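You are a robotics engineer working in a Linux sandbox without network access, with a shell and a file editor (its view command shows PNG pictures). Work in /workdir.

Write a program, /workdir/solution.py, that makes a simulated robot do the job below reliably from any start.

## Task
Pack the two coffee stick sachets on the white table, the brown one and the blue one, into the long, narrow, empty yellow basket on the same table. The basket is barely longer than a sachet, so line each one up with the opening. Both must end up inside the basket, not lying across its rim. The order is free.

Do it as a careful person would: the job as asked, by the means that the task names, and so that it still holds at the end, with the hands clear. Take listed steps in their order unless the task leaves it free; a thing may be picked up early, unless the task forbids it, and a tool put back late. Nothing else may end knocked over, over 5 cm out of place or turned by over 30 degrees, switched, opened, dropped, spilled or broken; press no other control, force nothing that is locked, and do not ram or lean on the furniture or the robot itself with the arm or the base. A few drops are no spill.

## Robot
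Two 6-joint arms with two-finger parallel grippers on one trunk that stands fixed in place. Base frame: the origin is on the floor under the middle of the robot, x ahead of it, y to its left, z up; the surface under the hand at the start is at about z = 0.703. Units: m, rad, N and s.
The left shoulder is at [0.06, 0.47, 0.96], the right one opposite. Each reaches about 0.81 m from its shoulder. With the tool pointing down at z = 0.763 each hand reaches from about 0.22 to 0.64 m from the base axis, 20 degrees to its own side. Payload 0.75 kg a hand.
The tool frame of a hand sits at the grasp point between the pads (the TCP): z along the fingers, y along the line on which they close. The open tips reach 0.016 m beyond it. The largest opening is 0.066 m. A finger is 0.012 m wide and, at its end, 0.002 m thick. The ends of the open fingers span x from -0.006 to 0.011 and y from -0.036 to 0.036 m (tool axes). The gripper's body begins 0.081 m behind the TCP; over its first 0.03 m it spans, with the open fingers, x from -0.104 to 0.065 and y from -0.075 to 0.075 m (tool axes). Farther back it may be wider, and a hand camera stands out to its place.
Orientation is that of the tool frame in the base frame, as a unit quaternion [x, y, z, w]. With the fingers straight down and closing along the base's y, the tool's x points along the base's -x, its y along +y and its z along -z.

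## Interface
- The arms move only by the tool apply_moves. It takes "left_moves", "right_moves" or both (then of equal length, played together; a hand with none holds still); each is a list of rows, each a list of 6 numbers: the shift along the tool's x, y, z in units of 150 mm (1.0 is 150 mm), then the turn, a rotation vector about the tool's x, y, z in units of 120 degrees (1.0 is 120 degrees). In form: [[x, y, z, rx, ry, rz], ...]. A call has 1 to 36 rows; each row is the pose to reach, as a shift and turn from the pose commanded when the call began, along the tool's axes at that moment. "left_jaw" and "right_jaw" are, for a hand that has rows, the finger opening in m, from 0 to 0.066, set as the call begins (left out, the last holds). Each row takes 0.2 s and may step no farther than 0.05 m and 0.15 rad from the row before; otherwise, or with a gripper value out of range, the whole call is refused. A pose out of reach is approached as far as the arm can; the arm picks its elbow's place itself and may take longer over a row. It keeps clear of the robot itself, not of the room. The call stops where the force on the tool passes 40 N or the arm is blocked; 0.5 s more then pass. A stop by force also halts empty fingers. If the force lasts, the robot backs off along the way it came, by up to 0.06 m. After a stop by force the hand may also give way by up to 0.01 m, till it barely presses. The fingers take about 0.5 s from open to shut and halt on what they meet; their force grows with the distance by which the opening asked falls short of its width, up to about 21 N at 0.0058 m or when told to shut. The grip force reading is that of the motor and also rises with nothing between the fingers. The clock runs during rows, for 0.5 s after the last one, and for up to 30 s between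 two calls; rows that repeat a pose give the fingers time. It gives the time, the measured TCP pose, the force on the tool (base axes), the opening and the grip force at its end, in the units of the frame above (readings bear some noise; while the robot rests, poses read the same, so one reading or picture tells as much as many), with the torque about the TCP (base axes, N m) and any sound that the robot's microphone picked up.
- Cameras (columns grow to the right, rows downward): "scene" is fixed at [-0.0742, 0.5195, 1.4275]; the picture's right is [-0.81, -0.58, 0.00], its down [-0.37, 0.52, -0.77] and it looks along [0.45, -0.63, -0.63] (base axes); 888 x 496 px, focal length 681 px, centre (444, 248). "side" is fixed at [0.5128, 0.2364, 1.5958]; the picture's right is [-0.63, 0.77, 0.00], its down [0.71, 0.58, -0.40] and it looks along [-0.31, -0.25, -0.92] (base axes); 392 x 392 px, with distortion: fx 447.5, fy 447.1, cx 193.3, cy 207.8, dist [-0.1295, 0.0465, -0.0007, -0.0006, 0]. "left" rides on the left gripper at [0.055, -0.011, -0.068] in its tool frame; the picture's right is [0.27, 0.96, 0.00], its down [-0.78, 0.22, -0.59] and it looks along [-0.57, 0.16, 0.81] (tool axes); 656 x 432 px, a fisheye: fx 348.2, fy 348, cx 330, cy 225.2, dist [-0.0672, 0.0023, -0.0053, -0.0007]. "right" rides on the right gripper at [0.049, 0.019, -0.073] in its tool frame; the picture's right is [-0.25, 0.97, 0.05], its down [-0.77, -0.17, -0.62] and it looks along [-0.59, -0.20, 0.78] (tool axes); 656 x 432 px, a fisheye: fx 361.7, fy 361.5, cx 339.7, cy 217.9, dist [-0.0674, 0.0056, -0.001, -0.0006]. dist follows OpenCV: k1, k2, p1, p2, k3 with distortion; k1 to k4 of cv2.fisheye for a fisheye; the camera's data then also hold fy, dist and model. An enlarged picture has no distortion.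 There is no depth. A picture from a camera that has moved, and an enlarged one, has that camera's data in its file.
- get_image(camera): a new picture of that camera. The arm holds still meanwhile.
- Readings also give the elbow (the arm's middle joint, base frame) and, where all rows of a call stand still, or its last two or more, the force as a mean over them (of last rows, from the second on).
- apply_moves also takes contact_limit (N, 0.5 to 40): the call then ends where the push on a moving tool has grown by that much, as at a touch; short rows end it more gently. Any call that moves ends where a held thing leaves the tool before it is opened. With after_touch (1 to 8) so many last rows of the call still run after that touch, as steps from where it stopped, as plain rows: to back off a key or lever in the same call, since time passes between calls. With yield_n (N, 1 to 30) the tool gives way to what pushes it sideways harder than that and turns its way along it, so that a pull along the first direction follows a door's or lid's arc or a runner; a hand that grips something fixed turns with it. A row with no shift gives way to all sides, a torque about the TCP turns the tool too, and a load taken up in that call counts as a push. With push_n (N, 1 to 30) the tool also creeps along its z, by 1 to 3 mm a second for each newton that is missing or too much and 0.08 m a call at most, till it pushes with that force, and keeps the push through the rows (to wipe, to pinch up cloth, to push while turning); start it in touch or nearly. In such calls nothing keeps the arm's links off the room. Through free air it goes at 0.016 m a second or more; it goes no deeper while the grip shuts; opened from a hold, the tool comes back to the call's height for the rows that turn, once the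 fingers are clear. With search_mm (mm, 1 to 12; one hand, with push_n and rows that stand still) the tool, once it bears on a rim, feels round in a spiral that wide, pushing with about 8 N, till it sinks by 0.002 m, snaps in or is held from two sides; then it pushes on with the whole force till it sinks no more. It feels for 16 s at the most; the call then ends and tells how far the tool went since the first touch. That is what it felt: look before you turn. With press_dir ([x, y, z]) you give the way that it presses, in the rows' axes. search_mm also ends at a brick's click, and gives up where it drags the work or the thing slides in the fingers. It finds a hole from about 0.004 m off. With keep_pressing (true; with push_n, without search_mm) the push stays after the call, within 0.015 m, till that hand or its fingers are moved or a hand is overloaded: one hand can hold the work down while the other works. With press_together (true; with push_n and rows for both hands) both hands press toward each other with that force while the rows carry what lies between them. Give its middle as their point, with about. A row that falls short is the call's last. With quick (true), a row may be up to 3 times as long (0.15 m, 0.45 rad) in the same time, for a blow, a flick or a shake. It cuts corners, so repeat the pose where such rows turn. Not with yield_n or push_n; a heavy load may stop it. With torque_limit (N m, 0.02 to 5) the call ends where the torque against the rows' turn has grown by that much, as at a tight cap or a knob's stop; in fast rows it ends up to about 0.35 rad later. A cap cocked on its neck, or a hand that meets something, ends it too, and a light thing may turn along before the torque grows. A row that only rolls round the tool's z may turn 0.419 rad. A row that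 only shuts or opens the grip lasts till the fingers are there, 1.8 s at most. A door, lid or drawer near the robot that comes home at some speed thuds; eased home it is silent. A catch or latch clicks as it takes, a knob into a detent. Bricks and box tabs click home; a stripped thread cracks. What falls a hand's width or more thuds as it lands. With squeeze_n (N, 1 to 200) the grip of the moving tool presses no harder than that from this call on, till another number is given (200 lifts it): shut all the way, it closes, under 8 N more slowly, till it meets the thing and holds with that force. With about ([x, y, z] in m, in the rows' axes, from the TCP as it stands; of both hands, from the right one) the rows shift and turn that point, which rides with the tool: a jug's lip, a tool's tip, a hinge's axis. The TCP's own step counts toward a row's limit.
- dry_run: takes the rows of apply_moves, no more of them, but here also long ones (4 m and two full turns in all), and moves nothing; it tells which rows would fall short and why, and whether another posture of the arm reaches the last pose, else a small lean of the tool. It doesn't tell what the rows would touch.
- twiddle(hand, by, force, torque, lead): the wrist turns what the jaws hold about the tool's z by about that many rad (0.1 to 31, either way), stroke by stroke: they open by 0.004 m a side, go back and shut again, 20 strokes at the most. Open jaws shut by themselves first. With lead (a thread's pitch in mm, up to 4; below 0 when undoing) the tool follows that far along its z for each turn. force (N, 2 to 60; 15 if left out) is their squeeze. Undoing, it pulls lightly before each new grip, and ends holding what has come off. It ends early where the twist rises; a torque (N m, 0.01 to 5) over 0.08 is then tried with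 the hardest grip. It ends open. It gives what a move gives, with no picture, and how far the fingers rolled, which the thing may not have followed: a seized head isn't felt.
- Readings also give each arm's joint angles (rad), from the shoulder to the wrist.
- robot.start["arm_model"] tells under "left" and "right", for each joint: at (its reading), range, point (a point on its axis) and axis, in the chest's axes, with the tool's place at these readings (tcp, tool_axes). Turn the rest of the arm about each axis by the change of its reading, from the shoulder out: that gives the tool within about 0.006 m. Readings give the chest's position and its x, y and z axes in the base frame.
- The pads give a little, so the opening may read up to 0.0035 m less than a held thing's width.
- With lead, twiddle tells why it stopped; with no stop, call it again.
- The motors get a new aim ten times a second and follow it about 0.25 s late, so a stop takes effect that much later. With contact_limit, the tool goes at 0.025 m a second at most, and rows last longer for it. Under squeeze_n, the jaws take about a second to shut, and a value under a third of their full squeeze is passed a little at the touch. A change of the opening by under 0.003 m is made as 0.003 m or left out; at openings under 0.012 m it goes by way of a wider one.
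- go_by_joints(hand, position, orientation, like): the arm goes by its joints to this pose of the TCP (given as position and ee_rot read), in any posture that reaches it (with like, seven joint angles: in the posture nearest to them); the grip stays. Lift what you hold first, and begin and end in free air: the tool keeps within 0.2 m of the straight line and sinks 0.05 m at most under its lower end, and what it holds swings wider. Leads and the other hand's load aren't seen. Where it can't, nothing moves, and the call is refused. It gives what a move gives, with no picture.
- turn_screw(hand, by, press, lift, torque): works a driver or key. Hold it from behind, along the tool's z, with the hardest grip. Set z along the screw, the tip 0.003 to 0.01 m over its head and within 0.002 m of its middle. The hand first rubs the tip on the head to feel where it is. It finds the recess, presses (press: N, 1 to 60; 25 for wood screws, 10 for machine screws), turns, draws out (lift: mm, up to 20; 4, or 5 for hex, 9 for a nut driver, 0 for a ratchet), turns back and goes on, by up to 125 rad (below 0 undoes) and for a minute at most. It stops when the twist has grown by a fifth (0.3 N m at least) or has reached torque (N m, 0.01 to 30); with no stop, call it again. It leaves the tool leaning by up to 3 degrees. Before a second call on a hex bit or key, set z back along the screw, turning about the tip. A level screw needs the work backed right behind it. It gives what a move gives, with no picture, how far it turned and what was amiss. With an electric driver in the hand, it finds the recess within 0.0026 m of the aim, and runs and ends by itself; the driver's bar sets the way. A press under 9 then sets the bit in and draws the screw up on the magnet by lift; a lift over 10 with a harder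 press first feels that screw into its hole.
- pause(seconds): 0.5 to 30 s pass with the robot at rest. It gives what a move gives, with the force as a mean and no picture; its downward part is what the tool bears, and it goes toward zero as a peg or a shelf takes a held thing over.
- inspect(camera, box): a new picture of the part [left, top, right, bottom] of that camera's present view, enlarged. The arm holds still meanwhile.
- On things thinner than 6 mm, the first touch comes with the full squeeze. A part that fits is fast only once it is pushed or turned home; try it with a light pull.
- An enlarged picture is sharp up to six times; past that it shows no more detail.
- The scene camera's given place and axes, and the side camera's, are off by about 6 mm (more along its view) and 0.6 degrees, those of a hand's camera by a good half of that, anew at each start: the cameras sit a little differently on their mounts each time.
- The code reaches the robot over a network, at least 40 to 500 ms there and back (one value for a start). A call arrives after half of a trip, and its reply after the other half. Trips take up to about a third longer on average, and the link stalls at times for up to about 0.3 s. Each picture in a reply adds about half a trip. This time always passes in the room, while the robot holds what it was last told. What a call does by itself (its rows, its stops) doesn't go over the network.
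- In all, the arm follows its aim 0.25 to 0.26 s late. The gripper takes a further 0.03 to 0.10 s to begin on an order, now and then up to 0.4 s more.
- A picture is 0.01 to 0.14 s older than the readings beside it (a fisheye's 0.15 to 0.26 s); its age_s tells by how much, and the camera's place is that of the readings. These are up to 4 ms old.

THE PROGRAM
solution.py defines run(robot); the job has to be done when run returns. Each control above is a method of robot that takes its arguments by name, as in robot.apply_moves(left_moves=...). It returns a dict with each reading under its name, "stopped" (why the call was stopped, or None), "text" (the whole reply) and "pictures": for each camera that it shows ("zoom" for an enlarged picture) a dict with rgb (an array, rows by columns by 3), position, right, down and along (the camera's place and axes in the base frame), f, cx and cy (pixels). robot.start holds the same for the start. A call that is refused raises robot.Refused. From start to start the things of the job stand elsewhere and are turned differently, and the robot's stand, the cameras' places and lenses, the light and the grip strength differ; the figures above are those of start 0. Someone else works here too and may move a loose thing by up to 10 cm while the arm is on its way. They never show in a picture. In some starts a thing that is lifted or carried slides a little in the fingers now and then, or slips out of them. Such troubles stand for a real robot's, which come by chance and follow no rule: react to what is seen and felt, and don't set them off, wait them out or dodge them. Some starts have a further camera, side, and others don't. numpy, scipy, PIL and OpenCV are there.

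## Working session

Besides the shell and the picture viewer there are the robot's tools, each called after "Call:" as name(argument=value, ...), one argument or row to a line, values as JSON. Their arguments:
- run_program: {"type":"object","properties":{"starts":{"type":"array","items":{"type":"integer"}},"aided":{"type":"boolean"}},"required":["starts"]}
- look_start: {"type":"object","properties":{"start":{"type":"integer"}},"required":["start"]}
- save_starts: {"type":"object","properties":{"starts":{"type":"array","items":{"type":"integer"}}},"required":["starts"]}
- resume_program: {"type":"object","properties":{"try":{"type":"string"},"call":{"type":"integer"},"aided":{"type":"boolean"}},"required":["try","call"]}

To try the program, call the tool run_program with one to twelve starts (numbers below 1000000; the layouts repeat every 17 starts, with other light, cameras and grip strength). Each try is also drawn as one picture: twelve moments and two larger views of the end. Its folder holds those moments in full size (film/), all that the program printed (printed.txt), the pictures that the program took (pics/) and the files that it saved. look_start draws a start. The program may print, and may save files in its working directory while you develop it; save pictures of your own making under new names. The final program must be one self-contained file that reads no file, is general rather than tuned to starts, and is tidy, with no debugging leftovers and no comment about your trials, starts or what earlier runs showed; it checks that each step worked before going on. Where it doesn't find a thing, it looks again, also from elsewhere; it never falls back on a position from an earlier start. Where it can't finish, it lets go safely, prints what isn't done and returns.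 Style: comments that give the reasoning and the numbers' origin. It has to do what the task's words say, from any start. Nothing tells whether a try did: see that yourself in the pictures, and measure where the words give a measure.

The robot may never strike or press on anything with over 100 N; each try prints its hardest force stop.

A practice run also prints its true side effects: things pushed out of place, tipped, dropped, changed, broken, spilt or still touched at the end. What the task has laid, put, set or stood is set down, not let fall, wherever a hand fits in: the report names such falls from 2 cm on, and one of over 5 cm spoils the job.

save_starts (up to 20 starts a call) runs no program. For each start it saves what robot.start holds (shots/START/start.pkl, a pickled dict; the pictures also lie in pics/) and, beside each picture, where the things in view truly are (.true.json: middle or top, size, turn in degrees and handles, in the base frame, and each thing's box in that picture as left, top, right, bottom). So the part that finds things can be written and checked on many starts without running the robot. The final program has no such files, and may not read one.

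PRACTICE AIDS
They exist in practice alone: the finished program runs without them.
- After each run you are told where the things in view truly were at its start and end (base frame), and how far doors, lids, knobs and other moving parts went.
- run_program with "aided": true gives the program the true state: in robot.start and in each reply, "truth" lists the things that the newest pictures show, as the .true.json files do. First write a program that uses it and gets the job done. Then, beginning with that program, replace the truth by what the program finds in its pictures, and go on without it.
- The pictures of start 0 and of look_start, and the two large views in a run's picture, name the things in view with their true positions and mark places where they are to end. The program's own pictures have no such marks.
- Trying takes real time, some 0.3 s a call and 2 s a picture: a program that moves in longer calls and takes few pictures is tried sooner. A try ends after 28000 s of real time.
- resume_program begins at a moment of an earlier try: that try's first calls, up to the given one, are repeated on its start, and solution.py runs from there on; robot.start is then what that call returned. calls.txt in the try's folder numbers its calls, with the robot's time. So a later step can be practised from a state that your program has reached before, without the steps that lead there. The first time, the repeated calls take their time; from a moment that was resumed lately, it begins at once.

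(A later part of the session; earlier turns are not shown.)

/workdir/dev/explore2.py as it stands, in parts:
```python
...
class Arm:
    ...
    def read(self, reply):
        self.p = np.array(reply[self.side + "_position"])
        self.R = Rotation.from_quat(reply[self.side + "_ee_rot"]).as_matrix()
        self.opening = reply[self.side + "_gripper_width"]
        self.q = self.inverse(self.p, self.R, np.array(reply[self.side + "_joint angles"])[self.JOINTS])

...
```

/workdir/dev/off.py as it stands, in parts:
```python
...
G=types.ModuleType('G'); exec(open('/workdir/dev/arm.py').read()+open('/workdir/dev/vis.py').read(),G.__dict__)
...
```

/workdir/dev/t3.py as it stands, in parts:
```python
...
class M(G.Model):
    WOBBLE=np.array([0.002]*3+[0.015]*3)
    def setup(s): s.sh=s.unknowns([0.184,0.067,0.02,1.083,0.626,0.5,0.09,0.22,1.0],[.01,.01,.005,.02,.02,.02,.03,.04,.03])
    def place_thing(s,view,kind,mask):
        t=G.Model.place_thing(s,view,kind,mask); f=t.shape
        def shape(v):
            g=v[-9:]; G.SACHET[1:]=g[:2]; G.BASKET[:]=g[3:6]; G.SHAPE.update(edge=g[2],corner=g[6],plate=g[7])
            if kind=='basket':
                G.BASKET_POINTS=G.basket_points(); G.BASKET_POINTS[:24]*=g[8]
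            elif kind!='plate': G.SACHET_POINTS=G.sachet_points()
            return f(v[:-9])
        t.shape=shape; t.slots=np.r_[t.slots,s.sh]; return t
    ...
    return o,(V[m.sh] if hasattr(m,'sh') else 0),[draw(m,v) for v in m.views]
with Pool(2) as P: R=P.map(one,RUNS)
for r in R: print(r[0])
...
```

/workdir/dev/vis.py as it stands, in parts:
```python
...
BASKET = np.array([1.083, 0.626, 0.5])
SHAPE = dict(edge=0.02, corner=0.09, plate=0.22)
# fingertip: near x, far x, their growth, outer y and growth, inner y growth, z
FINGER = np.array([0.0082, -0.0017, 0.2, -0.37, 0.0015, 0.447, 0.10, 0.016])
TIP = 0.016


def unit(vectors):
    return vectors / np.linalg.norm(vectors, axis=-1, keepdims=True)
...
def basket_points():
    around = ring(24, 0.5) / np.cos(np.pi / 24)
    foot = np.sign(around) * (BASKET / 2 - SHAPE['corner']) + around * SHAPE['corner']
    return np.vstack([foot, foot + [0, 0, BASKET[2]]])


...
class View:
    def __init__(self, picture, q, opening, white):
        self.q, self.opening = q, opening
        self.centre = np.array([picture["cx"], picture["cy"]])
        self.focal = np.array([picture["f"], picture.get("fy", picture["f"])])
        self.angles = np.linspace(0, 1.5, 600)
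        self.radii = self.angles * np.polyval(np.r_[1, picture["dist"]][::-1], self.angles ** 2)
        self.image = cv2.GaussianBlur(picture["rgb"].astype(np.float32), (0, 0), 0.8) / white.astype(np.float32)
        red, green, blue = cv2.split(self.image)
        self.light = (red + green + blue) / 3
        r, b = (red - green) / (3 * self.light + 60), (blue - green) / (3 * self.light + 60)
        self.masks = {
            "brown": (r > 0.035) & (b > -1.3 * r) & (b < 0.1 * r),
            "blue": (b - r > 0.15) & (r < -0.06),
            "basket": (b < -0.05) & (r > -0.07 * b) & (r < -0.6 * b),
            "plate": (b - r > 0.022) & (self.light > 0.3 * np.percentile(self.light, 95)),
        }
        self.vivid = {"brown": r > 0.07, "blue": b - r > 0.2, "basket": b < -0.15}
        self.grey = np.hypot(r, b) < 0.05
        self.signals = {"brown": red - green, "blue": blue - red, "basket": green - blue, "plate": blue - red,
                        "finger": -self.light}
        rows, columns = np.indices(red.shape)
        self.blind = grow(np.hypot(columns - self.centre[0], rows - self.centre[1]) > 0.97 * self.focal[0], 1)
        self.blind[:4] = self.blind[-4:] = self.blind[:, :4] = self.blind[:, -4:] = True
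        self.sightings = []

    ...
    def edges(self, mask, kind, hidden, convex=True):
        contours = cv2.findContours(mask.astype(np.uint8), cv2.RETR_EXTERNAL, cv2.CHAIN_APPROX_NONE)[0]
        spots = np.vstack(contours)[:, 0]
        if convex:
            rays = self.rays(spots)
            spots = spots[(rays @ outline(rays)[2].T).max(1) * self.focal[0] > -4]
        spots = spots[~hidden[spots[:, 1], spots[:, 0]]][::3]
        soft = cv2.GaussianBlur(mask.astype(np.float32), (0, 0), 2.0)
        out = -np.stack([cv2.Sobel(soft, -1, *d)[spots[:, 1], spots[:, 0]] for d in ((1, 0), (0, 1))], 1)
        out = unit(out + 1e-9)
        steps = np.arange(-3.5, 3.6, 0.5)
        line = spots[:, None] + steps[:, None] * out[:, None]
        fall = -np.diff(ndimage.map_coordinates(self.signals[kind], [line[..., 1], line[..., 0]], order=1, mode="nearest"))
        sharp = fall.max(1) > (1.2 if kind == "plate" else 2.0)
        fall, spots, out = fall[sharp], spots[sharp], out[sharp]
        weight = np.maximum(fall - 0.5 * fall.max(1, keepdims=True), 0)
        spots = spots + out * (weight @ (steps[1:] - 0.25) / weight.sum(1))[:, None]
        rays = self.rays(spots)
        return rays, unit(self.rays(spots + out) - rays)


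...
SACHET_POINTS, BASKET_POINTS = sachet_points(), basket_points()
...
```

View /workdir/pics/m.png

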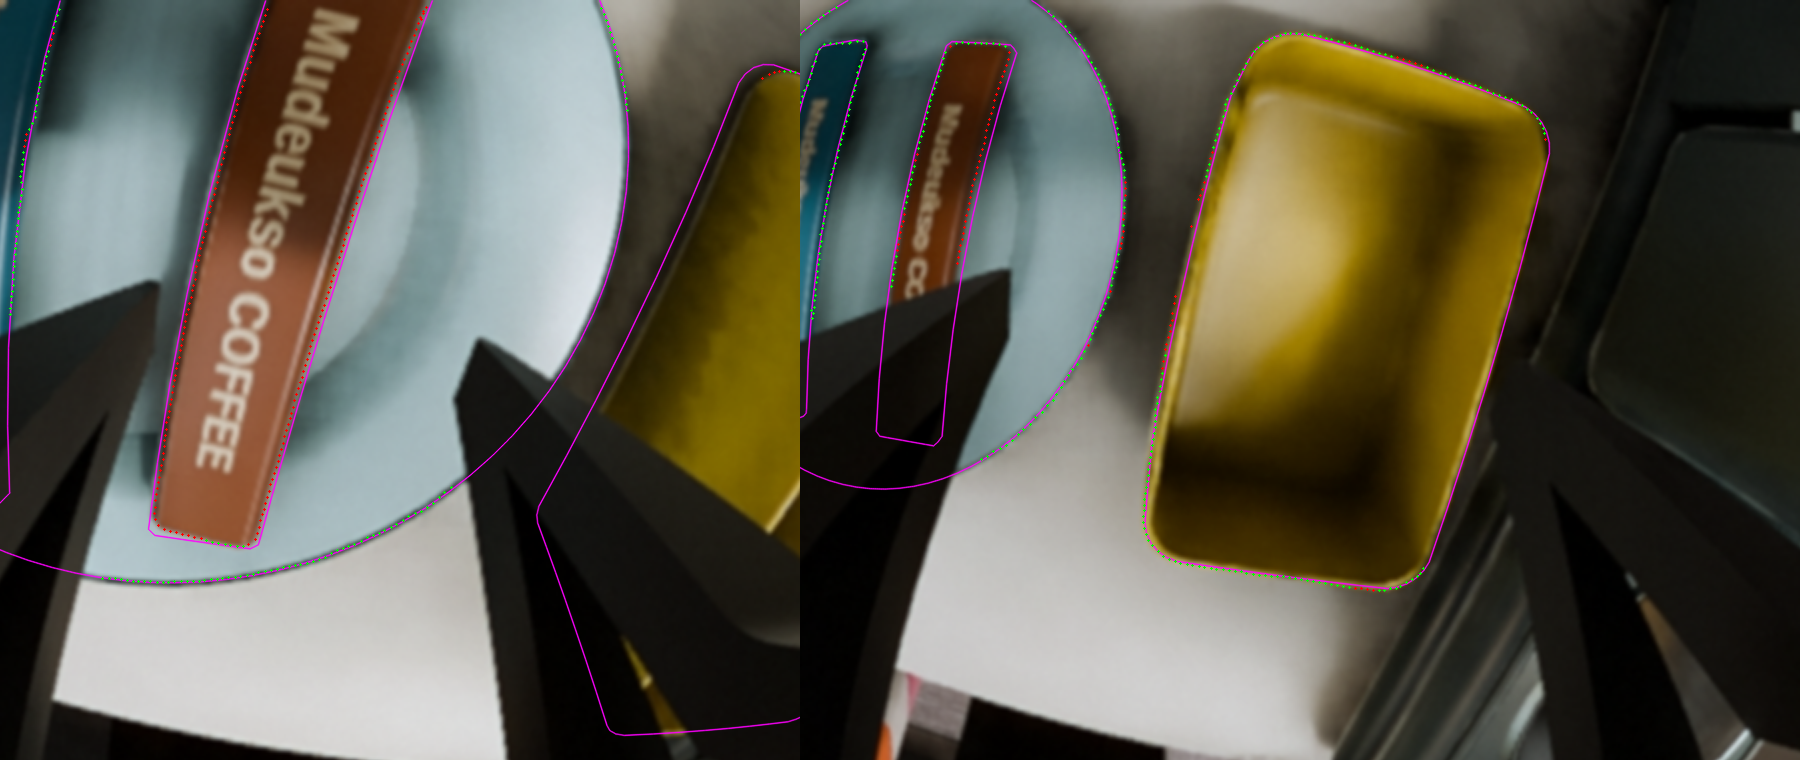

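```bash
cd /workdir/dev && python3 - <<'E'
s=open('vis.py').read()
s=s.replace('''        self.signals = {"brown": red - green, "blue": blue - red, "basket": green - blue, "plate": blue - red,
                        "finger": -self.light}
''','''        self.linear = cv2.GaussianBlur((picture["rgb"] / white).astype(np.float32) ** GAMMA, (0, 0), 0.6)
''')
s=s.replace("TIP = 0.016\n",'''TIP = 0.016
GAMMA = 2.2
CONTRAST = {"brown": (1, -1, 0), "blue": (-1, 0, 0.7), "basket": (0, 0.8, -1), "plate": (-1, 0, 1), "finger": (0, -1, 0)}
''')
s=s.replace('''        fall = -np.diff(ndimage.map_coordinates(self.signals[kind], [line[..., 1], line[..., 0]], order=1, mode="nearest"))
        sharp = fall.max(1) > (1.2 if kind == "plate" else 2.0)
''','''        seen, fall = (-np.diff(ndimage.map_coordinates(image @ np.float32(CONTRAST[kind]), line.T[::-1], order=1, mode="nearest").T)
                      for image in (self.image, self.linear))
        sharp = (seen.max(1) > (1.2 if kind == "plate" else 2.0)) & (fall.max(1) > 0)
''')
s=s.replace('''    foot = np.sign(around) * (BASKET / 2 - SHAPE['corner']) + around * SHAPE['corner']
    return np.vstack([foot, foot + [0, 0, BASKET[2]]])''','''    wall = np.sign(around) * (BASKET / 2 - SHAPE['corner']) + around * SHAPE['corner']
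    return np.vstack([wall + SHAPE['foot'] * ([0, 0, up] - inset * around) for inset, up in ((0.55, 0.06), (0.06, 0.55))] + [wall + [0, 0, BASKET[2]]])''')
s=s.replace("plate=0.22)","plate=0.22, foot=0.05)")
open('vis.py','w').write(s)
s=open('t3.py').read()
s=s.replace("0.22,1.0],","0.22,0.05],").replace("plate=g[7])","plate=g[7],foot=g[8])").replace("; G.BASKET_POINTS[:24]*=g[8]","")
s=s.replace("P.map(one,RUNS)","P.map(one,[r for r in RUNS if r[-2:]!='32'])").replace("WOBBLE=np.array([0.002]*3+[0.015]*3)","")
open('t3.py','w').write(s)
E
export OMP_NUM_THREADS=1 OPENBLAS_NUM_THREADS=1; python3 t3.py 1 | cut -c1-130
```

```text
t0 off -1.0 -1.9  5.4 sc% -3.4 -0.8 b -0.4  0.8 -0.3 |-0.5  0.0  0.1  0 22/10 | 2.1 -3.0  5.0 -1 95/5 wob 0.3 0.2 0.6 2.6 3.8 1.8 
t6 off  0.8  1.5 12.7 sc% -2.3 -0.5 b -8.4  3.9 -2.0 |-1.3  0.4 -2.4 -1  8/12 |-1.0  0.7 -0.9  0  5/0 wob 0.6 0.5 0.7 3.5 3.9 4.4 
11 off  7.5 -2.0  5.9 sc% -2.4 -1.1 b -1.0  0.4 -1.1 | 0.7 -0.4 -0.5  0  6/6 |-1.4 -0.2 -3.2 -2  3/6 wob 0.3 0.4 0.4 2.1 2.6 2.2 o
19 off  5.5  6.5 -7.7 sc% -0.8 -1.9 b  3.3  2.5 -88.3 |-0.9 -0.6  7.9  0  3/6 |-1.0 -0.3  7.3 -1 11/6 wob 0.7 0.8 1.4 7.8 2.9 8.5 
20 off -6.5 -11.2  6.5 sc% -2.2 -1.6 b -3.1  1.1 -0.4 |-0.3 -0.8  1.0 -1  7/6 |-1.1 -0.6  0.7 -0  1/4 wob 0.4 0.4 0.3 2.6 2.8 2.3 
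21 off  9.5  5.2  3.2 sc% -1.8 -0.7 b  3.5  1.2  1.0 |-0.1 -0.6  0.6  0  7/5 |-1.4 -0.4 -0.5  1  5/5 wob 0.2 0.3 0.4 2.8 2.1 2.1 o
22 off 10.0  3.4  3.4 sc% -1.5 -0.7 b  1.9  0.0  0.2 |-0.3 -0.7 -0.2 -0 18/20 |-0.4  0.6 -2.6  1 29/7 wob 0.2 0.3 0.3 2.2 2.7 1.5 
24 off  3.8  3.3 -0.1 sc% -2.2 -1.0 b  0.1 -0.2 -0.3 |-0.4 -0.5  0.8  1  3/7 |-0.4 -0.9  1.2  1  8/7 wob 0.2 0.4 0.6 2.6 2.8 1.5 o
25 off -4.1 -7.9  0.4 sc% -1.9 -1.1 b -4.0  0.1 -0.9 | 1.1 -0.7  0.9 -2  8/6 |-0.2  0.0  0.1 -2  2/6 wob 0.1 0.4 0.3 3.7 2.0 1.4 o
26 off 10.4  7.6  5.4 sc% -2.0 -0.8 b  1.8  1.7  0.9 |-0.1  0.0  1.6  1 12/6 |-1.0 -0.4 -0.4  1  9/3 wob 0.4 0.2 0.6 2.8 3.4 2.1 o
29 off  6.0  6.5 -2.4 sc% -0.9  0.1 b  2.2 -0.4  0.7 | 0.2  0.3 -0.6  1 19/24 |-0.2  0.7 -2.1  1 19/6 wob 0.5 1.0 0.7 4.0 2.1 3.2 
30 off -4.3 -4.7  7.4 sc% -1.1 -0.7 b -1.1 -0.0 -0.5 | 0.6 -0.1  0.5 -0  9/6 | 0.7  6.0 -8.9 -3 57/6 wob 0.4 0.2 0.4 1.7 2.9 2.7 o
31 off  6.9  1.0  4.9 sc% -2.4 -0.7 b  0.2  0.4 -0.3 |-0.7 -0.2  0.1 -1  6/5 |-0.9 -0.3 -1.1 -0  8/5 wob 0.2 0.7 0.2 4.1 2.2 1.2 o
33 off  4.4  4.1 -5.5 sc% -0.4  0.8 b  3.8  0.4  0.9 | 0.7 -0.6  2.0  1  5/6 |-0.7 -0.7  0.5 -1 10/6 wob 0.3 1.1 0.2 4.6 2.4 2.8 o
[0.17  0.049 0.027 1.1   0.635 0.512 0.102 0.176 0.061] [0.003 0.012 0.001 0.089 0.109 0.025 0.041 0.025 0.031]
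```

```bash
cd /workdir && ls -la . dev runs && cat dev/arm.py
```

```text
.:
total 40
drwxr-xr-x  7 agent agent 4096 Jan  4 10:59 .
drwxr-xr-x 22 root  root  4096 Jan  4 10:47 ..
drwxr-xr-x  2 agent agent 4096 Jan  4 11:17 dev
-rw-r--r--  1 agent agent  855 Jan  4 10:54 dump.py
drwxr-xr-x  2 agent agent 4096 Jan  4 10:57 pics
drwxr-xr-x 19 agent agent 4096 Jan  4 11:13 runs
drwxr-xr-x 39 agent agent 4096 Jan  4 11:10 shots
-rw-r--r--  1 agent agent 8019 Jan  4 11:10 solution.py
drwxr-xr-x  3 agent agent 4096 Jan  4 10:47 start0

dev:
total 92
drwxr-xr-x 2 agent agent  4096 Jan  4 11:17 .
drwxr-xr-x 7 agent agent  4096 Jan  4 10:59 ..
-rw-r--r-- 1 agent agent  5990 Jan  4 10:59 arm.py
-rw-r--r-- 1 agent agent  1437 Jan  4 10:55 base.py
-rw-r--r-- 1 agent agent   552 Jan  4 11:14 data.py
-rw-r--r-- 1 agent agent  8019 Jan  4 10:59 explore2.py
-rw-r--r-- 1 agent agent  2046 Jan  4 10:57 kin.py
-rw-r--r-- 1 agent agent   736 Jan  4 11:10 layouts.py
-rw-r--r-- 1 agent agent   548 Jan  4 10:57 mont.py
-rw-r--r-- 1 agent agent  1487 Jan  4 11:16 off.py
-rw-r--r-- 1 agent agent   603 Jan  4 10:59 rec.py
-rw-r--r-- 1 agent agent   383 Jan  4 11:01 showdbg.py
-rw-r--r-- 1 agent agent  1147 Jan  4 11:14 t1.py
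-rw-r--r-- 1 agent agent   580 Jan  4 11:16 t2.py
-rw-r--r-- 1 agent agent  2060 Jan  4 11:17 t3.py
-rw-r--r-- 1 agent agent   277 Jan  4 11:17 t4.py
-rw-r--r-- 1 agent agent 17266 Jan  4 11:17 vis.py

runs:
total 76
drwxr-xr-x 19 agent agent 4096 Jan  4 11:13 .
drwxr-xr-x  7 agent agent 4096 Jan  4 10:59 ..
drwxr-xr-x  4 agent agent 4096 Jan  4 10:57 002_start5
drwxr-xr-x  4 agent agent 4096 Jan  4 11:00 003_start0
drwxr-xr-x  4 agent agent 4096 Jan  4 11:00 003_start11
drwxr-xr-x  4 agent agent 4096 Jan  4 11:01 003_start6
drwxr-xr-x  4 agent agent 4096 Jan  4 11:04 004_start1
drwxr-xr-x  4 agent agent 4096 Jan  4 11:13 006_start19
drwxr-xr-x  4 agent agent 4096 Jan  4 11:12 006_start20
drwxr-xr-x  4 agent agent 4096 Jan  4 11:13 006_start21
drwxr-xr-x  4 agent agent 4096 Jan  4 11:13 006_start22
drwxr-xr-x  4 agent agent 4096 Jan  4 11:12 006_start24
drwxr-xr-x  4 agent agent 4096 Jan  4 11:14 006_start25
drwxr-xr-x  4 agent agent 4096 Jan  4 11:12 006_start26
drwxr-xr-x  4 agent agent 4096 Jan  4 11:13 006_start29
drwxr-xr-x  4 agent agent 4096 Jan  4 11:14 006_start30
drwxr-xr-x  4 agent agent 4096 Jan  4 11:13 006_start31
drwxr-xr-x  4 agent agent 4096 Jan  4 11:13 006_start32
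drwxr-xr-x  4 agent agent 4096 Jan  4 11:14 006_start33
import cv2
import numpy as np
from scipy import ndimage
from scipy.spatial.transform import Rotation

def turn(vector):
    return cv2.Rodrigues(np.asarray(vector, float))[0]

def turn_vector(matrix):
    return Rotation.from_matrix(matrix).as_rotvec()

def hand_axes(yaw, pitch=0.0, roll=0.0):
    return turn([0, 0, yaw]) @ np.diag([1.0, -1.0, -1.0]) @ turn([0, pitch, 0]) @ turn([roll, 0, 0])

class Arm:
    JOINTS = [0, 1, 3, 4, 5, 6]
    PLAY = np.array([0.003, 0.016, 0.007, 0.009, 0.005, 0.006])

    def __init__(self, robot, side):
        self.robot, self.side = robot, side
        model = robot.start["arm_model"][side]
        chest, axes = np.array(robot.start["chest position"]), np.array(robot.start["chest axes"])
        self.zero = np.array(model["at"])[self.JOINTS]
        self.limits = np.array(model["range"])[self.JOINTS]
        self.points = np.array(model["point"])[self.JOINTS] @ axes + chest
        self.axes = np.array(model["axis"])[self.JOINTS] @ axes
        self.axes /= np.linalg.norm(self.axes, axis=1, keepdims=True)
        self.tcp = np.array(model["tcp"]) @ axes + chest
        self.tool = turn(turn_vector((np.array(model["tool_axes"]) @ axes).T))
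        self.read(robot.start)
        self.command = self.q.copy()
        self.lag = np.stack([np.zeros(6), self.PLAY], 1)
        self.lag_cov = np.array([np.diag([w, 0.5 * w]) ** 2 for w in self.PLAY])

    def forward(self, q):
        R, t, axes, points = np.eye(3), np.zeros(3), [], []
        for axis, point, angle in zip(self.axes, self.points, q - self.zero):
            axes.append(R @ axis)
            points.append(R @ point + t)
            step = turn(axis * angle)
            R, t = R @ step, t + R @ (point - step @ point)
        p, axes = R @ self.tcp + t, np.array(axes)
        return p, R @ self.tool, np.vstack([np.cross(axes, p - points).T, axes.T])

    def inverse(self, p, R, q):
        for _ in range(30):
            at, axes, jacobian = self.forward(q)
            miss = np.r_[p - at, turn_vector(R @ axes.T)]
            if np.abs(miss).max() < 1e-6:
                break
            q = q + np.clip(np.linalg.solve(jacobian.T @ jacobian + 1e-5 * np.eye(6), jacobian.T @ miss), -0.3, 0.3)
        return q

    def read(self, reply):
        self.p = np.array(reply[self.side + "_position"])
        self.R = Rotation.from_quat(reply[self.side + "_ee_rot"]).as_matrix()
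        self.opening = reply[self.side + "_gripper_width"]
        self.q = self.inverse(self.p, self.R, np.array(reply[self.side + "_joint angles"])[self.JOINTS])

    def send(self, commands, **options):
        for first in range(0, len(commands), 36):
            p0, R0, _ = self.forward(self.command)
            poses = [self.forward(q) for q in commands[first:first + 36]]
            rows = [np.r_[R0.T @ (p - p0) / 0.15, turn_vector(R0.T @ R) / np.radians(120)].tolist() for p, R, _ in poses]
            reply = self.robot.apply_moves(**{self.side + "_moves": rows}, **options)
            self.read(reply)
            if reply["stopped"]:
                print('STOP', reply['stopped'])
                self.command = self.q.copy()
                self.lag_cov[:, 0, 0] += self.PLAY ** 2
                return reply["stopped"]
            self.command = commands[first:first + 36][-1]
        return None

    def move(self, p, R, step=0.025, jaw=None):
        swing = turn_vector(R @ self.R.T)
        count = int(max(np.linalg.norm(p - self.p) / step, np.linalg.norm(swing) / 0.12)) + 1
        path, commands = [self.q], [self.command]
        lead, way = self.command - self.q, np.zeros(6)
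        turned_at = self.q.copy()
        for part in np.arange(1, count + 1) / count:
            path.append(self.inverse(self.p + part * (p - self.p), turn(part * swing) @ self.R, path[-1]))
        for a, b in zip(path, path[1:]):
            now = np.where(np.abs(b - a) * count > 0.0006, np.sign(b - a), way)
            turned_at = np.where(now != way, a, turned_at)
            way = now
            lead = np.where(way != 0, self.lag[:, 0] + way * self.lag[:, 1], lead)
            for goal in ([a + lead] if len(commands) == 1 else []) + [b + lead]:
                last = commands[-1]
                change = self.forward(last)[2] @ (goal - last)
                parts = int(max(np.linalg.norm(change[:3]) / 0.045, np.linalg.norm(change[3:]) / 0.14)) + 1
                commands += [last + (goal - last) * (k + 1) / parts for k in range(parts)]
        before, lag0 = self.q, self.lag.copy()
        stopped = self.send(commands[1:], **({} if jaw is None else {self.side + "_jaw": jaw}))
        if not stopped:
            travel = np.linalg.norm((self.q - before)[:5])
            for j in range(6):
                cov = self.lag_cov[j]
                cov += np.diag([0.8, 0.2]) ** 2 * self.PLAY[j] ** 2 * (min(travel, 1.0) + 0.02)
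                if way[j]:
                    h = np.array([1.0, way[j]])
                    surprise = self.command[j] - self.q[j] - h @ self.lag[j]
                    if way[j] * (self.q[j] - turned_at[j]) < 0.0005:
                        surprise += way[j] * 0.15 * self.PLAY[j]
                    gain = cov @ h / (h @ cov @ h + 0.001 ** 2)
                    self.lag[j] += gain * surprise
                    cov -= np.outer(gain, h @ cov)
            self.lag[:, 1] = np.clip(self.lag[:, 1], 0, 3 * self.PLAY)
        DBG.append(dict(side=self.side, p=p, R=R, err=self.p - p, rerr=turn_vector(self.R @ R.T), way=way, want=path[-1] - before, dq=self.q - before, lead=self.command - self.q, lag=lag0))
        return stopped

    def settle(self, p, R, tolerance=0.0007, **k):
        self.move(p, R, **k)
        for _ in range(6):
            if np.linalg.norm(self.p - p) < tolerance and np.linalg.norm(turn_vector(R @ self.R.T)) < 0.012:
                break
            self.move(p, R)

    def grip(self, opening, **options):
        return self.send([self.command] * 4, **{self.side + "_jaw": opening}, **options)
```

```bash
cd /workdir && cat dev/vis.py
```

```text
# ---------------------------------------------------------------- shapes
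SACHET = np.array([1.0, 0.184, 0.067])
BASKET = np.array([1.083, 0.626, 0.5])
SHAPE = dict(edge=0.02, corner=0.09, plate=0.22, foot=0.05)
# fingertip: near x, far x, their growth, outer y and growth, inner y growth, z
FINGER = np.array([0.0082, -0.0017, 0.2, -0.37, 0.0015, 0.447, 0.10, 0.016])
TIP = 0.016
GAMMA = 2.2
CONTRAST = {"brown": (1, -1, 0), "blue": (-1, 0, 0.7), "basket": (0, 0.8, -1), "plate": (-1, 0, 1), "finger": (0, -1, 0)}


def unit(vectors):
    return vectors / np.linalg.norm(vectors, axis=-1, keepdims=True)


def ring(count, phase=0.0):
    angles = (np.arange(count) + phase) * 2 * np.pi / count
    return np.stack([np.cos(angles), np.sin(angles), 0 * angles], 1)


def sachet_points():
    ball = np.vstack([ring(8, 0.5) * np.cos(a) + [0, 0, np.sin(a)] for a in np.radians([-67.5, -22.5, 22.5, 67.5])])
    ball /= np.abs(ball).max(0)
    return np.sign(ball) * (SACHET / 2 - SHAPE['edge']) + ball * SHAPE['edge']


def basket_points():
    around = ring(24, 0.5) / np.cos(np.pi / 24)
    wall = np.sign(around) * (BASKET / 2 - SHAPE['corner']) + around * SHAPE['corner']
    return np.vstack([wall + SHAPE['foot'] * ([0, 0, up] - inset * around) for inset, up in ((0.55, 0.06), (0.06, 0.55))] + [wall + [0, 0, BASKET[2]]])


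def finger_points(side, opening, length, g=None):
    g = FINGER if g is None else g
    return np.array([[x, side * (opening / 2 + y), g[7] - h] for h in (0, length)
                     for x in (g[0] + g[2] * h, g[1] + g[3] * h) for y in (g[4] + g[5] * h, g[6] * h)])


def outline(points):
    """Edges (two index arrays) of the outline of convex points seen from the origin, and their outward normals."""
    middle = unit(unit(points).mean(0))
    across = unit(np.cross(middle, [0.0, 1.0, 0.0]))
    flat = points @ np.stack([across, np.cross(middle, across)], 1) / np.maximum(points @ middle, 1e-4)[:, None]
    first = cv2.convexHull((1000 * flat).astype(np.float32), returnPoints=False)[:, 0]
    second = np.roll(first, -1)
    normals = unit(np.cross(points[first], points[second]))
    return first, second, normals * -np.sign(normals @ middle)[:, None]


def grow(mask, pixels):
    return cv2.dilate(mask.astype(np.uint8), cv2.getStructuringElement(cv2.MORPH_ELLIPSE, (2 * pixels + 1,) * 2)) > 0


def blobs(mask, least):
    count, labels, stats, _ = cv2.connectedComponentsWithStats(mask.astype(np.uint8))
    return [labels == k for k in 1 + np.argsort(-stats[1:, 4]) if stats[k, 4] >= least]


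def table_white(rgb):
    pixels = cv2.blur(rgb, (3, 3))[::3, ::3].reshape(-1, 3) + 1.0
    pixels = pixels[(pixels.min(1) > 0.6 * np.percentile(pixels.min(1), 97)) & (pixels.max(1) < 253)]
    cool = np.log(pixels[:, 2] / pixels[:, 0])
    counts, bins = np.histogram(cool, 70, (-0.35, 0.35))
    counts = ndimage.gaussian_filter1d(counts.astype(float), 1.0)
    peak = np.flatnonzero((counts == ndimage.maximum_filter1d(counts, 7)) & (counts >= 0.4 * counts.max()))[0]
    white = np.median(pixels[np.argsort(np.abs(cool - bins[peak] - 0.005))[:500]], axis=0)
    return white / white.mean()


class View:
    def __init__(self, picture, q, opening, white):
        self.q, self.opening = q, opening
        self.centre = np.array([picture["cx"], picture["cy"]])
        self.focal = np.array([picture["f"], picture.get("fy", picture["f"])])
        self.angles = np.linspace(0, 1.5, 600)
        self.radii = self.angles * np.polyval(np.r_[1, picture["dist"]][::-1], self.angles ** 2)
        self.image = cv2.GaussianBlur(picture["rgb"].astype(np.float32), (0, 0), 0.8) / white.astype(np.float32)
        red, green, blue = cv2.split(self.image)
        self.light = (red + green + blue) / 3
        r, b = (red - green) / (3 * self.light + 60), (blue - green) / (3 * self.light + 60)
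        self.masks = {
            "brown": (r > 0.035) & (b > -1.3 * r) & (b < 0.1 * r),
            "blue": (b - r > 0.15) & (r < -0.06),
            "basket": (b < -0.05) & (r > -0.07 * b) & (r < -0.6 * b),
            "plate": (b - r > 0.022) & (self.light > 0.3 * np.percentile(self.light, 95)),
        }
        self.vivid = {"brown": r > 0.07, "blue": b - r > 0.2, "basket": b < -0.15}
        self.grey = np.hypot(r, b) < 0.05
        self.linear = cv2.GaussianBlur((picture["rgb"] / white).astype(np.float32) ** GAMMA, (0, 0), 0.6)
        rows, columns = np.indices(red.shape)
        self.blind = grow(np.hypot(columns - self.centre[0], rows - self.centre[1]) > 0.97 * self.focal[0], 1)
        self.blind[:4] = self.blind[-4:] = self.blind[:, :4] = self.blind[:, -4:] = True
        self.sightings = []

    def rays(self, pixels):
        flat = (pixels - self.centre) / self.focal
        radius = np.linalg.norm(flat, axis=1) + 1e-12
        angle = np.interp(radius, self.radii, self.angles)
        return np.column_stack([flat * (np.sin(angle) / radius)[:, None], np.cos(angle)])

    def pixels(self, points):
        aside = np.linalg.norm(points[:, :2], axis=1) + 1e-12
        radius = np.interp(np.arctan2(aside, points[:, 2]), self.angles, self.radii)
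        return points[:, :2] * (radius / aside)[:, None] * self.focal + self.centre

    def cover(self, points):
        first, second, _ = outline(points)
        border = np.vstack([np.linspace(a, b, 8) for a, b in zip(points[first], points[second])])
        mask = np.zeros(self.light.shape, np.uint8)
        return cv2.fillPoly(mask, [np.round(self.pixels(border) * 16).astype(np.int32)], 1, shift=4) > 0

    def edges(self, mask, kind, hidden, convex=True):
        contours = cv2.findContours(mask.astype(np.uint8), cv2.RETR_EXTERNAL, cv2.CHAIN_APPROX_NONE)[0]
        spots = np.vstack(contours)[:, 0]
        if convex:
            rays = self.rays(spots)
            spots = spots[(rays @ outline(rays)[2].T).max(1) * self.focal[0] > -4]
        spots = spots[~hidden[spots[:, 1], spots[:, 0]]][::3]
        soft = cv2.GaussianBlur(mask.astype(np.float32), (0, 0), 2.0)
        out = -np.stack([cv2.Sobel(soft, -1, *d)[spots[:, 1], spots[:, 0]] for d in ((1, 0), (0, 1))], 1)
        out = unit(out + 1e-9)
        steps = np.arange(-3.5, 3.6, 0.5)
        line = spots[:, None] + steps[:, None] * out[:, None]
        seen, fall = (-np.diff(ndimage.map_coordinates(image @ np.float32(CONTRAST[kind]), line.T[::-1], order=1, mode="nearest").T)
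                      for image in (self.image, self.linear))
        sharp = (seen.max(1) > (1.2 if kind == "plate" else 2.0)) & (fall.max(1) > 0)
        fall, spots, out = fall[sharp], spots[sharp], out[sharp]
        weight = np.maximum(fall - 0.5 * fall.max(1, keepdims=True), 0)
        spots = spots + out * (weight @ (steps[1:] - 0.25) / weight.sum(1))[:, None]
        rays = self.rays(spots)
        return rays, unit(self.rays(spots + out) - rays)


class Thing:
    def __init__(self, kind, slots, shape, in_hand=False):
        self.kind, self.slots, self.shape, self.in_hand = kind, slots, shape, in_hand


def sachet_axes(values):
    return Rotation.from_euler("ZYX", values[3:6]).as_matrix()


def sachet_shape(values):
    return values[:3] + values[6] * SACHET_POINTS @ sachet_axes(values).T


def basket_shape(values):
    x, y, yaw, table, length = values
    return [x, y, table] + length * BASKET_POINTS @ turn([0, 0, yaw]).T


def plate_shape(values):
    x, y, radius, table = values
    return [x, y, table + SHAPE['plate'] * radius] + radius * ring(90)


SACHET_POINTS, BASKET_POINTS = sachet_points(), basket_points()


class Model:
    WOBBLE = np.array([0.001] * 3 + [0.008] * 3)

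    def __init__(self, arm, picture):
        self.arm = arm
        self.values, self.expected, self.spread = np.zeros(0), np.zeros(0), np.zeros(0)
        self.mount_place = arm.R.T @ (picture["position"] - arm.p)
        self.mount_axes = turn(turn_vector(arm.R.T @ np.stack([picture[k] for k in ("right", "down", "along")], 1)))
        self.mount = self.unknowns(np.zeros(6), [0.004] * 3 + [0.006] * 3)
        self.offsets = self.unknowns(np.zeros(9), [0.01, 0.015, 0.015, 0.04, 0.04, 0.04, 0.03, 0.03, 0.03])
        self.table = self.unknowns([0.70], [0.02])
        self.length = self.unknowns([0.12], [0.01])
        self.radius = self.unknowns([0.088], [0.01])
        self.views, self.things = [], {}

    def unknowns(self, expected, spread):
        slots = len(self.values) + np.arange(len(expected))
        self.values, self.expected = np.r_[self.values, expected], np.r_[self.expected, expected]
        self.spread = np.r_[self.spread, spread]
        return slots

    def hand(self, q, offsets, wobble):
        p, R, _ = self.arm.forward(q + offsets[:6])
        return p + wobble[:3], turn(wobble[3:]) @ R @ turn(offsets[6:])

    def camera(self, view, values=None, in_hand=False):
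        values = self.values[view.slots] if values is None else values
        place, axes = self.mount_place + values[:3], turn(values[3:6]) @ self.mount_axes
        if in_hand:
            return place, axes
        p, R = self.hand(view.q, values[6:15], values[15:])
        return p + R @ place, R @ axes

    def seen_from(self, view, thing):
        place, axes = self.camera(view, in_hand=thing.in_hand)
        return (thing.shape(self.values[thing.slots]) - place) @ axes

    def on_level(self, view, mask, height):
        place, axes = self.camera(view)
        rays = view.rays(np.argwhere(mask)[:, ::-1]) @ axes.T
        return (place + rays * ((height - place[2]) / np.minimum(rays[:, 2], -0.05))[:, None])[:, :2]

    def misses(self, view, thing, rays, out):
        points = self.seen_from(view, thing)
        first, second, normals = outline(points)
        beyond = rays @ normals.T
        edge = np.argmax(beyond - 10 * np.maximum(0.6 - out @ normals.T, 0), axis=1)
        a, b = (np.linalg.norm(np.cross(points[k[edge]], rays), axis=1) for k in (first, second))
        blend = np.zeros((len(rays), len(points)))
        rows = np.arange(len(rays))
        blend[rows, first[edge]], blend[rows, second[edge]] = b / (a + b), a / (a + b)
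        return beyond[rows, edge] * view.focal[0], normals[edge], blend

    def slopes(self, view, thing, rays, out, cameras):
        miss, normals, blend = self.misses(view, thing, rays, out)
        own = self.values[thing.slots]
        place, axes = self.camera(view, in_hand=thing.in_hand)
        spots = blend @ thing.shape(own)
        now = (spots - place) @ axes
        nudged = [(spots - p) @ R for p, R in cameras]
        nudged += [(blend @ thing.shape(own + nudge) - place) @ axes for nudge in 1e-5 * np.eye(len(own))]
        slopes = -np.einsum("kij,ij->ik", np.array(nudged) - now, normals / np.linalg.norm(now, axis=1)[:, None])
        return miss, slopes * view.focal[0] / 1e-5

    def linearise(self, view, tolerance):
        values, view.terms = self.values[view.slots], []
        cameras = {held: [self.camera(view, values + nudge, held) for nudge in 1e-5 * np.eye(len(values))] for held in (False, True)}
        for thing, rays, out in view.sightings:
            miss, slopes = self.slopes(view, thing, rays, out, cameras[thing.in_hand])
            weight = 1 / (1 + (miss / tolerance) ** 2) ** 2 / 2.0 ** 2
            mean = weight @ slopes / (weight.sum() + 1 / 0.5 ** 2)
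            weighted = (slopes - mean).T * weight
            slots = np.r_[view.slots, thing.slots]
            view.terms.append((slots, weighted @ slopes, weighted @ miss, self.values[slots]))

    def solve(self):
        for tolerance in (40, 25, 15, 10, 6, 4, 3, 2.5, 2.5):
            self.linearise(self.views[-1], tolerance)
            for view in self.views[-5:-1]:
                self.linearise(view, min(tolerance, 6))
            matrix = np.diag(self.spread ** -2.0)
            pull = (self.values - self.expected) / self.spread ** 2
            for view in self.views:
                for slots, block, slope, at in view.terms:
                    matrix[np.ix_(slots, slots)] += block
                    pull[slots] += slope + block @ (self.values[slots] - at)
            self.values -= np.linalg.solve(matrix, pull)
        self.matrix = matrix

    def finger(self, side, opening, length):
        return Thing("finger", np.zeros(0, int), lambda _: finger_points(side, opening, length), True)

    def sight_fingers(self, view):
        dark = view.grey & (view.light < 0.4 * np.percentile(view.light, 95))
        dark = cv2.morphologyEx(dark.astype(np.uint8), cv2.MORPH_OPEN, np.ones((3, 3))) > 0
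        for side in (-1, 1):
            near = grow(view.cover(self.seen_from(view, self.finger(side, view.opening, 0.015))), 30)
            parts = blobs(dark & near, 200)
            if parts:
                rays, out = view.edges(parts[0], "finger", grow(~near, 4))
                view.sightings.append((self.finger(side, view.opening, 0.05), rays, out))

    def place_thing(self, view, kind, mask):
        table, length = self.values[self.table][0], self.values[self.length][0]
        spots = self.on_level(view, mask, table + (0.04 if kind == "basket" else 0.02))
        (x, y), (a, b), angle = cv2.minAreaRect(spots.astype(np.float32))
        yaw = (np.radians(angle) + (a > b) * np.pi / 2) % np.pi - np.pi / 2
        if kind == "plate":
            return Thing(kind, np.r_[self.unknowns([x, y], [0.05] * 2), self.radius, self.table], plate_shape)
        if kind == "basket":
            return Thing(kind, np.r_[self.unknowns([x, y, yaw], [0.05, 0.05, 0.5]), self.table, self.length], basket_shape)
        slots = self.unknowns([x, y, table + 0.018, yaw, 0, 0], [0.03, 0.03, 0.015, 0.5, 0.1, 0.15])
        return Thing(kind, np.r_[slots, self.length], sachet_shape)

    def fit_alone(self, view, thing, mask, hidden, rays, out):
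        free = thing.slots[{"plate": [0, 1], "basket": [0, 1, 2]}.get(thing.kind, [0, 1, 3])]
        guess, results = self.values[free], []
        for quarter in range(1 if thing.kind == "plate" else 4):
            self.values[free] = guess + [0, 0, quarter * np.pi / 4][:len(free)]
            for tolerance in (60, 40, 30, 20, 15, 10):
                miss, slopes = self.slopes(view, thing, rays, out, [])
                slopes = slopes[:, np.isin(thing.slots, free)]
                weighted = slopes.T / (1 + (miss / tolerance) ** 2) ** 2
                self.values[free] -= np.linalg.solve(weighted @ slopes + np.diag(400 / self.spread[free] ** 2), weighted @ miss)
            cover = view.cover(self.seen_from(view, thing))
            results.append(((mask & ~cover).sum() + 0.5 * (cover & ~mask & ~hidden).sum(), self.values[free]))
        self.values[free] = self.expected[free] = min(results, key=lambda result: result[0])[1]

    def regions(self, view):
        table = self.values[self.table][0]
        fingers = np.any([view.cover(self.seen_from(view, self.finger(side, view.opening, 0.08))) for side in (-1, 1)], 0)
        view.hidden = grow(fingers, 7) | view.blind
        found = {}
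        for kind, least in (("basket", 1500), ("plate", 3000), ("brown", 25), ("blue", 25)):
            mask = view.masks[kind] & ~fingers
            if kind == "plate":
                mask |= view.masks["brown"]
            if least > 100:
                mask = cv2.morphologyEx(mask.astype(np.uint8), cv2.MORPH_OPEN, np.ones((3, 3))) > 0
            parts = []
            for part in blobs(mask, least):
                x, y = np.median(self.on_level(view, part, table + 0.02), axis=0)
                if 0.24 < x < 0.62 and -0.15 < y < 0.38 and (kind == "plate" or view.vivid[kind][part].mean() > 0.15):
                    parts.append(part)
            if parts and least > 100:
                found[kind] = parts[0]
            elif parts:
                middles = [np.median(self.on_level(view, part, table + 0.02), axis=0) for part in parts]
                home = self.values[self.things["plate"].slots][:2] if "plate" not in found else np.median(self.on_level(view, found["plate"], table + 0.02), axis=0)
                parts = [part for part, at in zip(parts, middles) if np.linalg.norm(at - home) < 0.1]
                if parts:
                    found[kind] = np.any(parts, 0)
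        return found

    def add(self, view, fingers=False, renew=()):
        view.slots = np.r_[self.mount, self.offsets, self.unknowns(np.zeros(6), self.WOBBLE)]
        self.views.append(view)
        if fingers:
            self.sight_fingers(view)
            self.solve()
        view.found = found = self.regions(view)
        upper = max(("brown", "blue"), key=lambda k: found[k].sum() if k in found else 0)
        for kind, mask in found.items():
            hidden = view.hidden
            if kind in ("brown", "blue") and kind != upper:
                hidden = hidden | grow(found[upper], 4)
            if kind == "plate" and "basket" in found:
                hidden = hidden | grow(found["basket"], 5)
            rays, out = view.edges(mask, kind, hidden)
            if len(rays) < 15:
                continue
            if kind not in self.things or kind in renew:
                self.things[kind] = self.place_thing(view, kind, mask)
                self.fit_alone(view, self.things[kind], mask, hidden, rays, out)
            view.sightings.append((self.things[kind], rays, out))
        self.solve()
```

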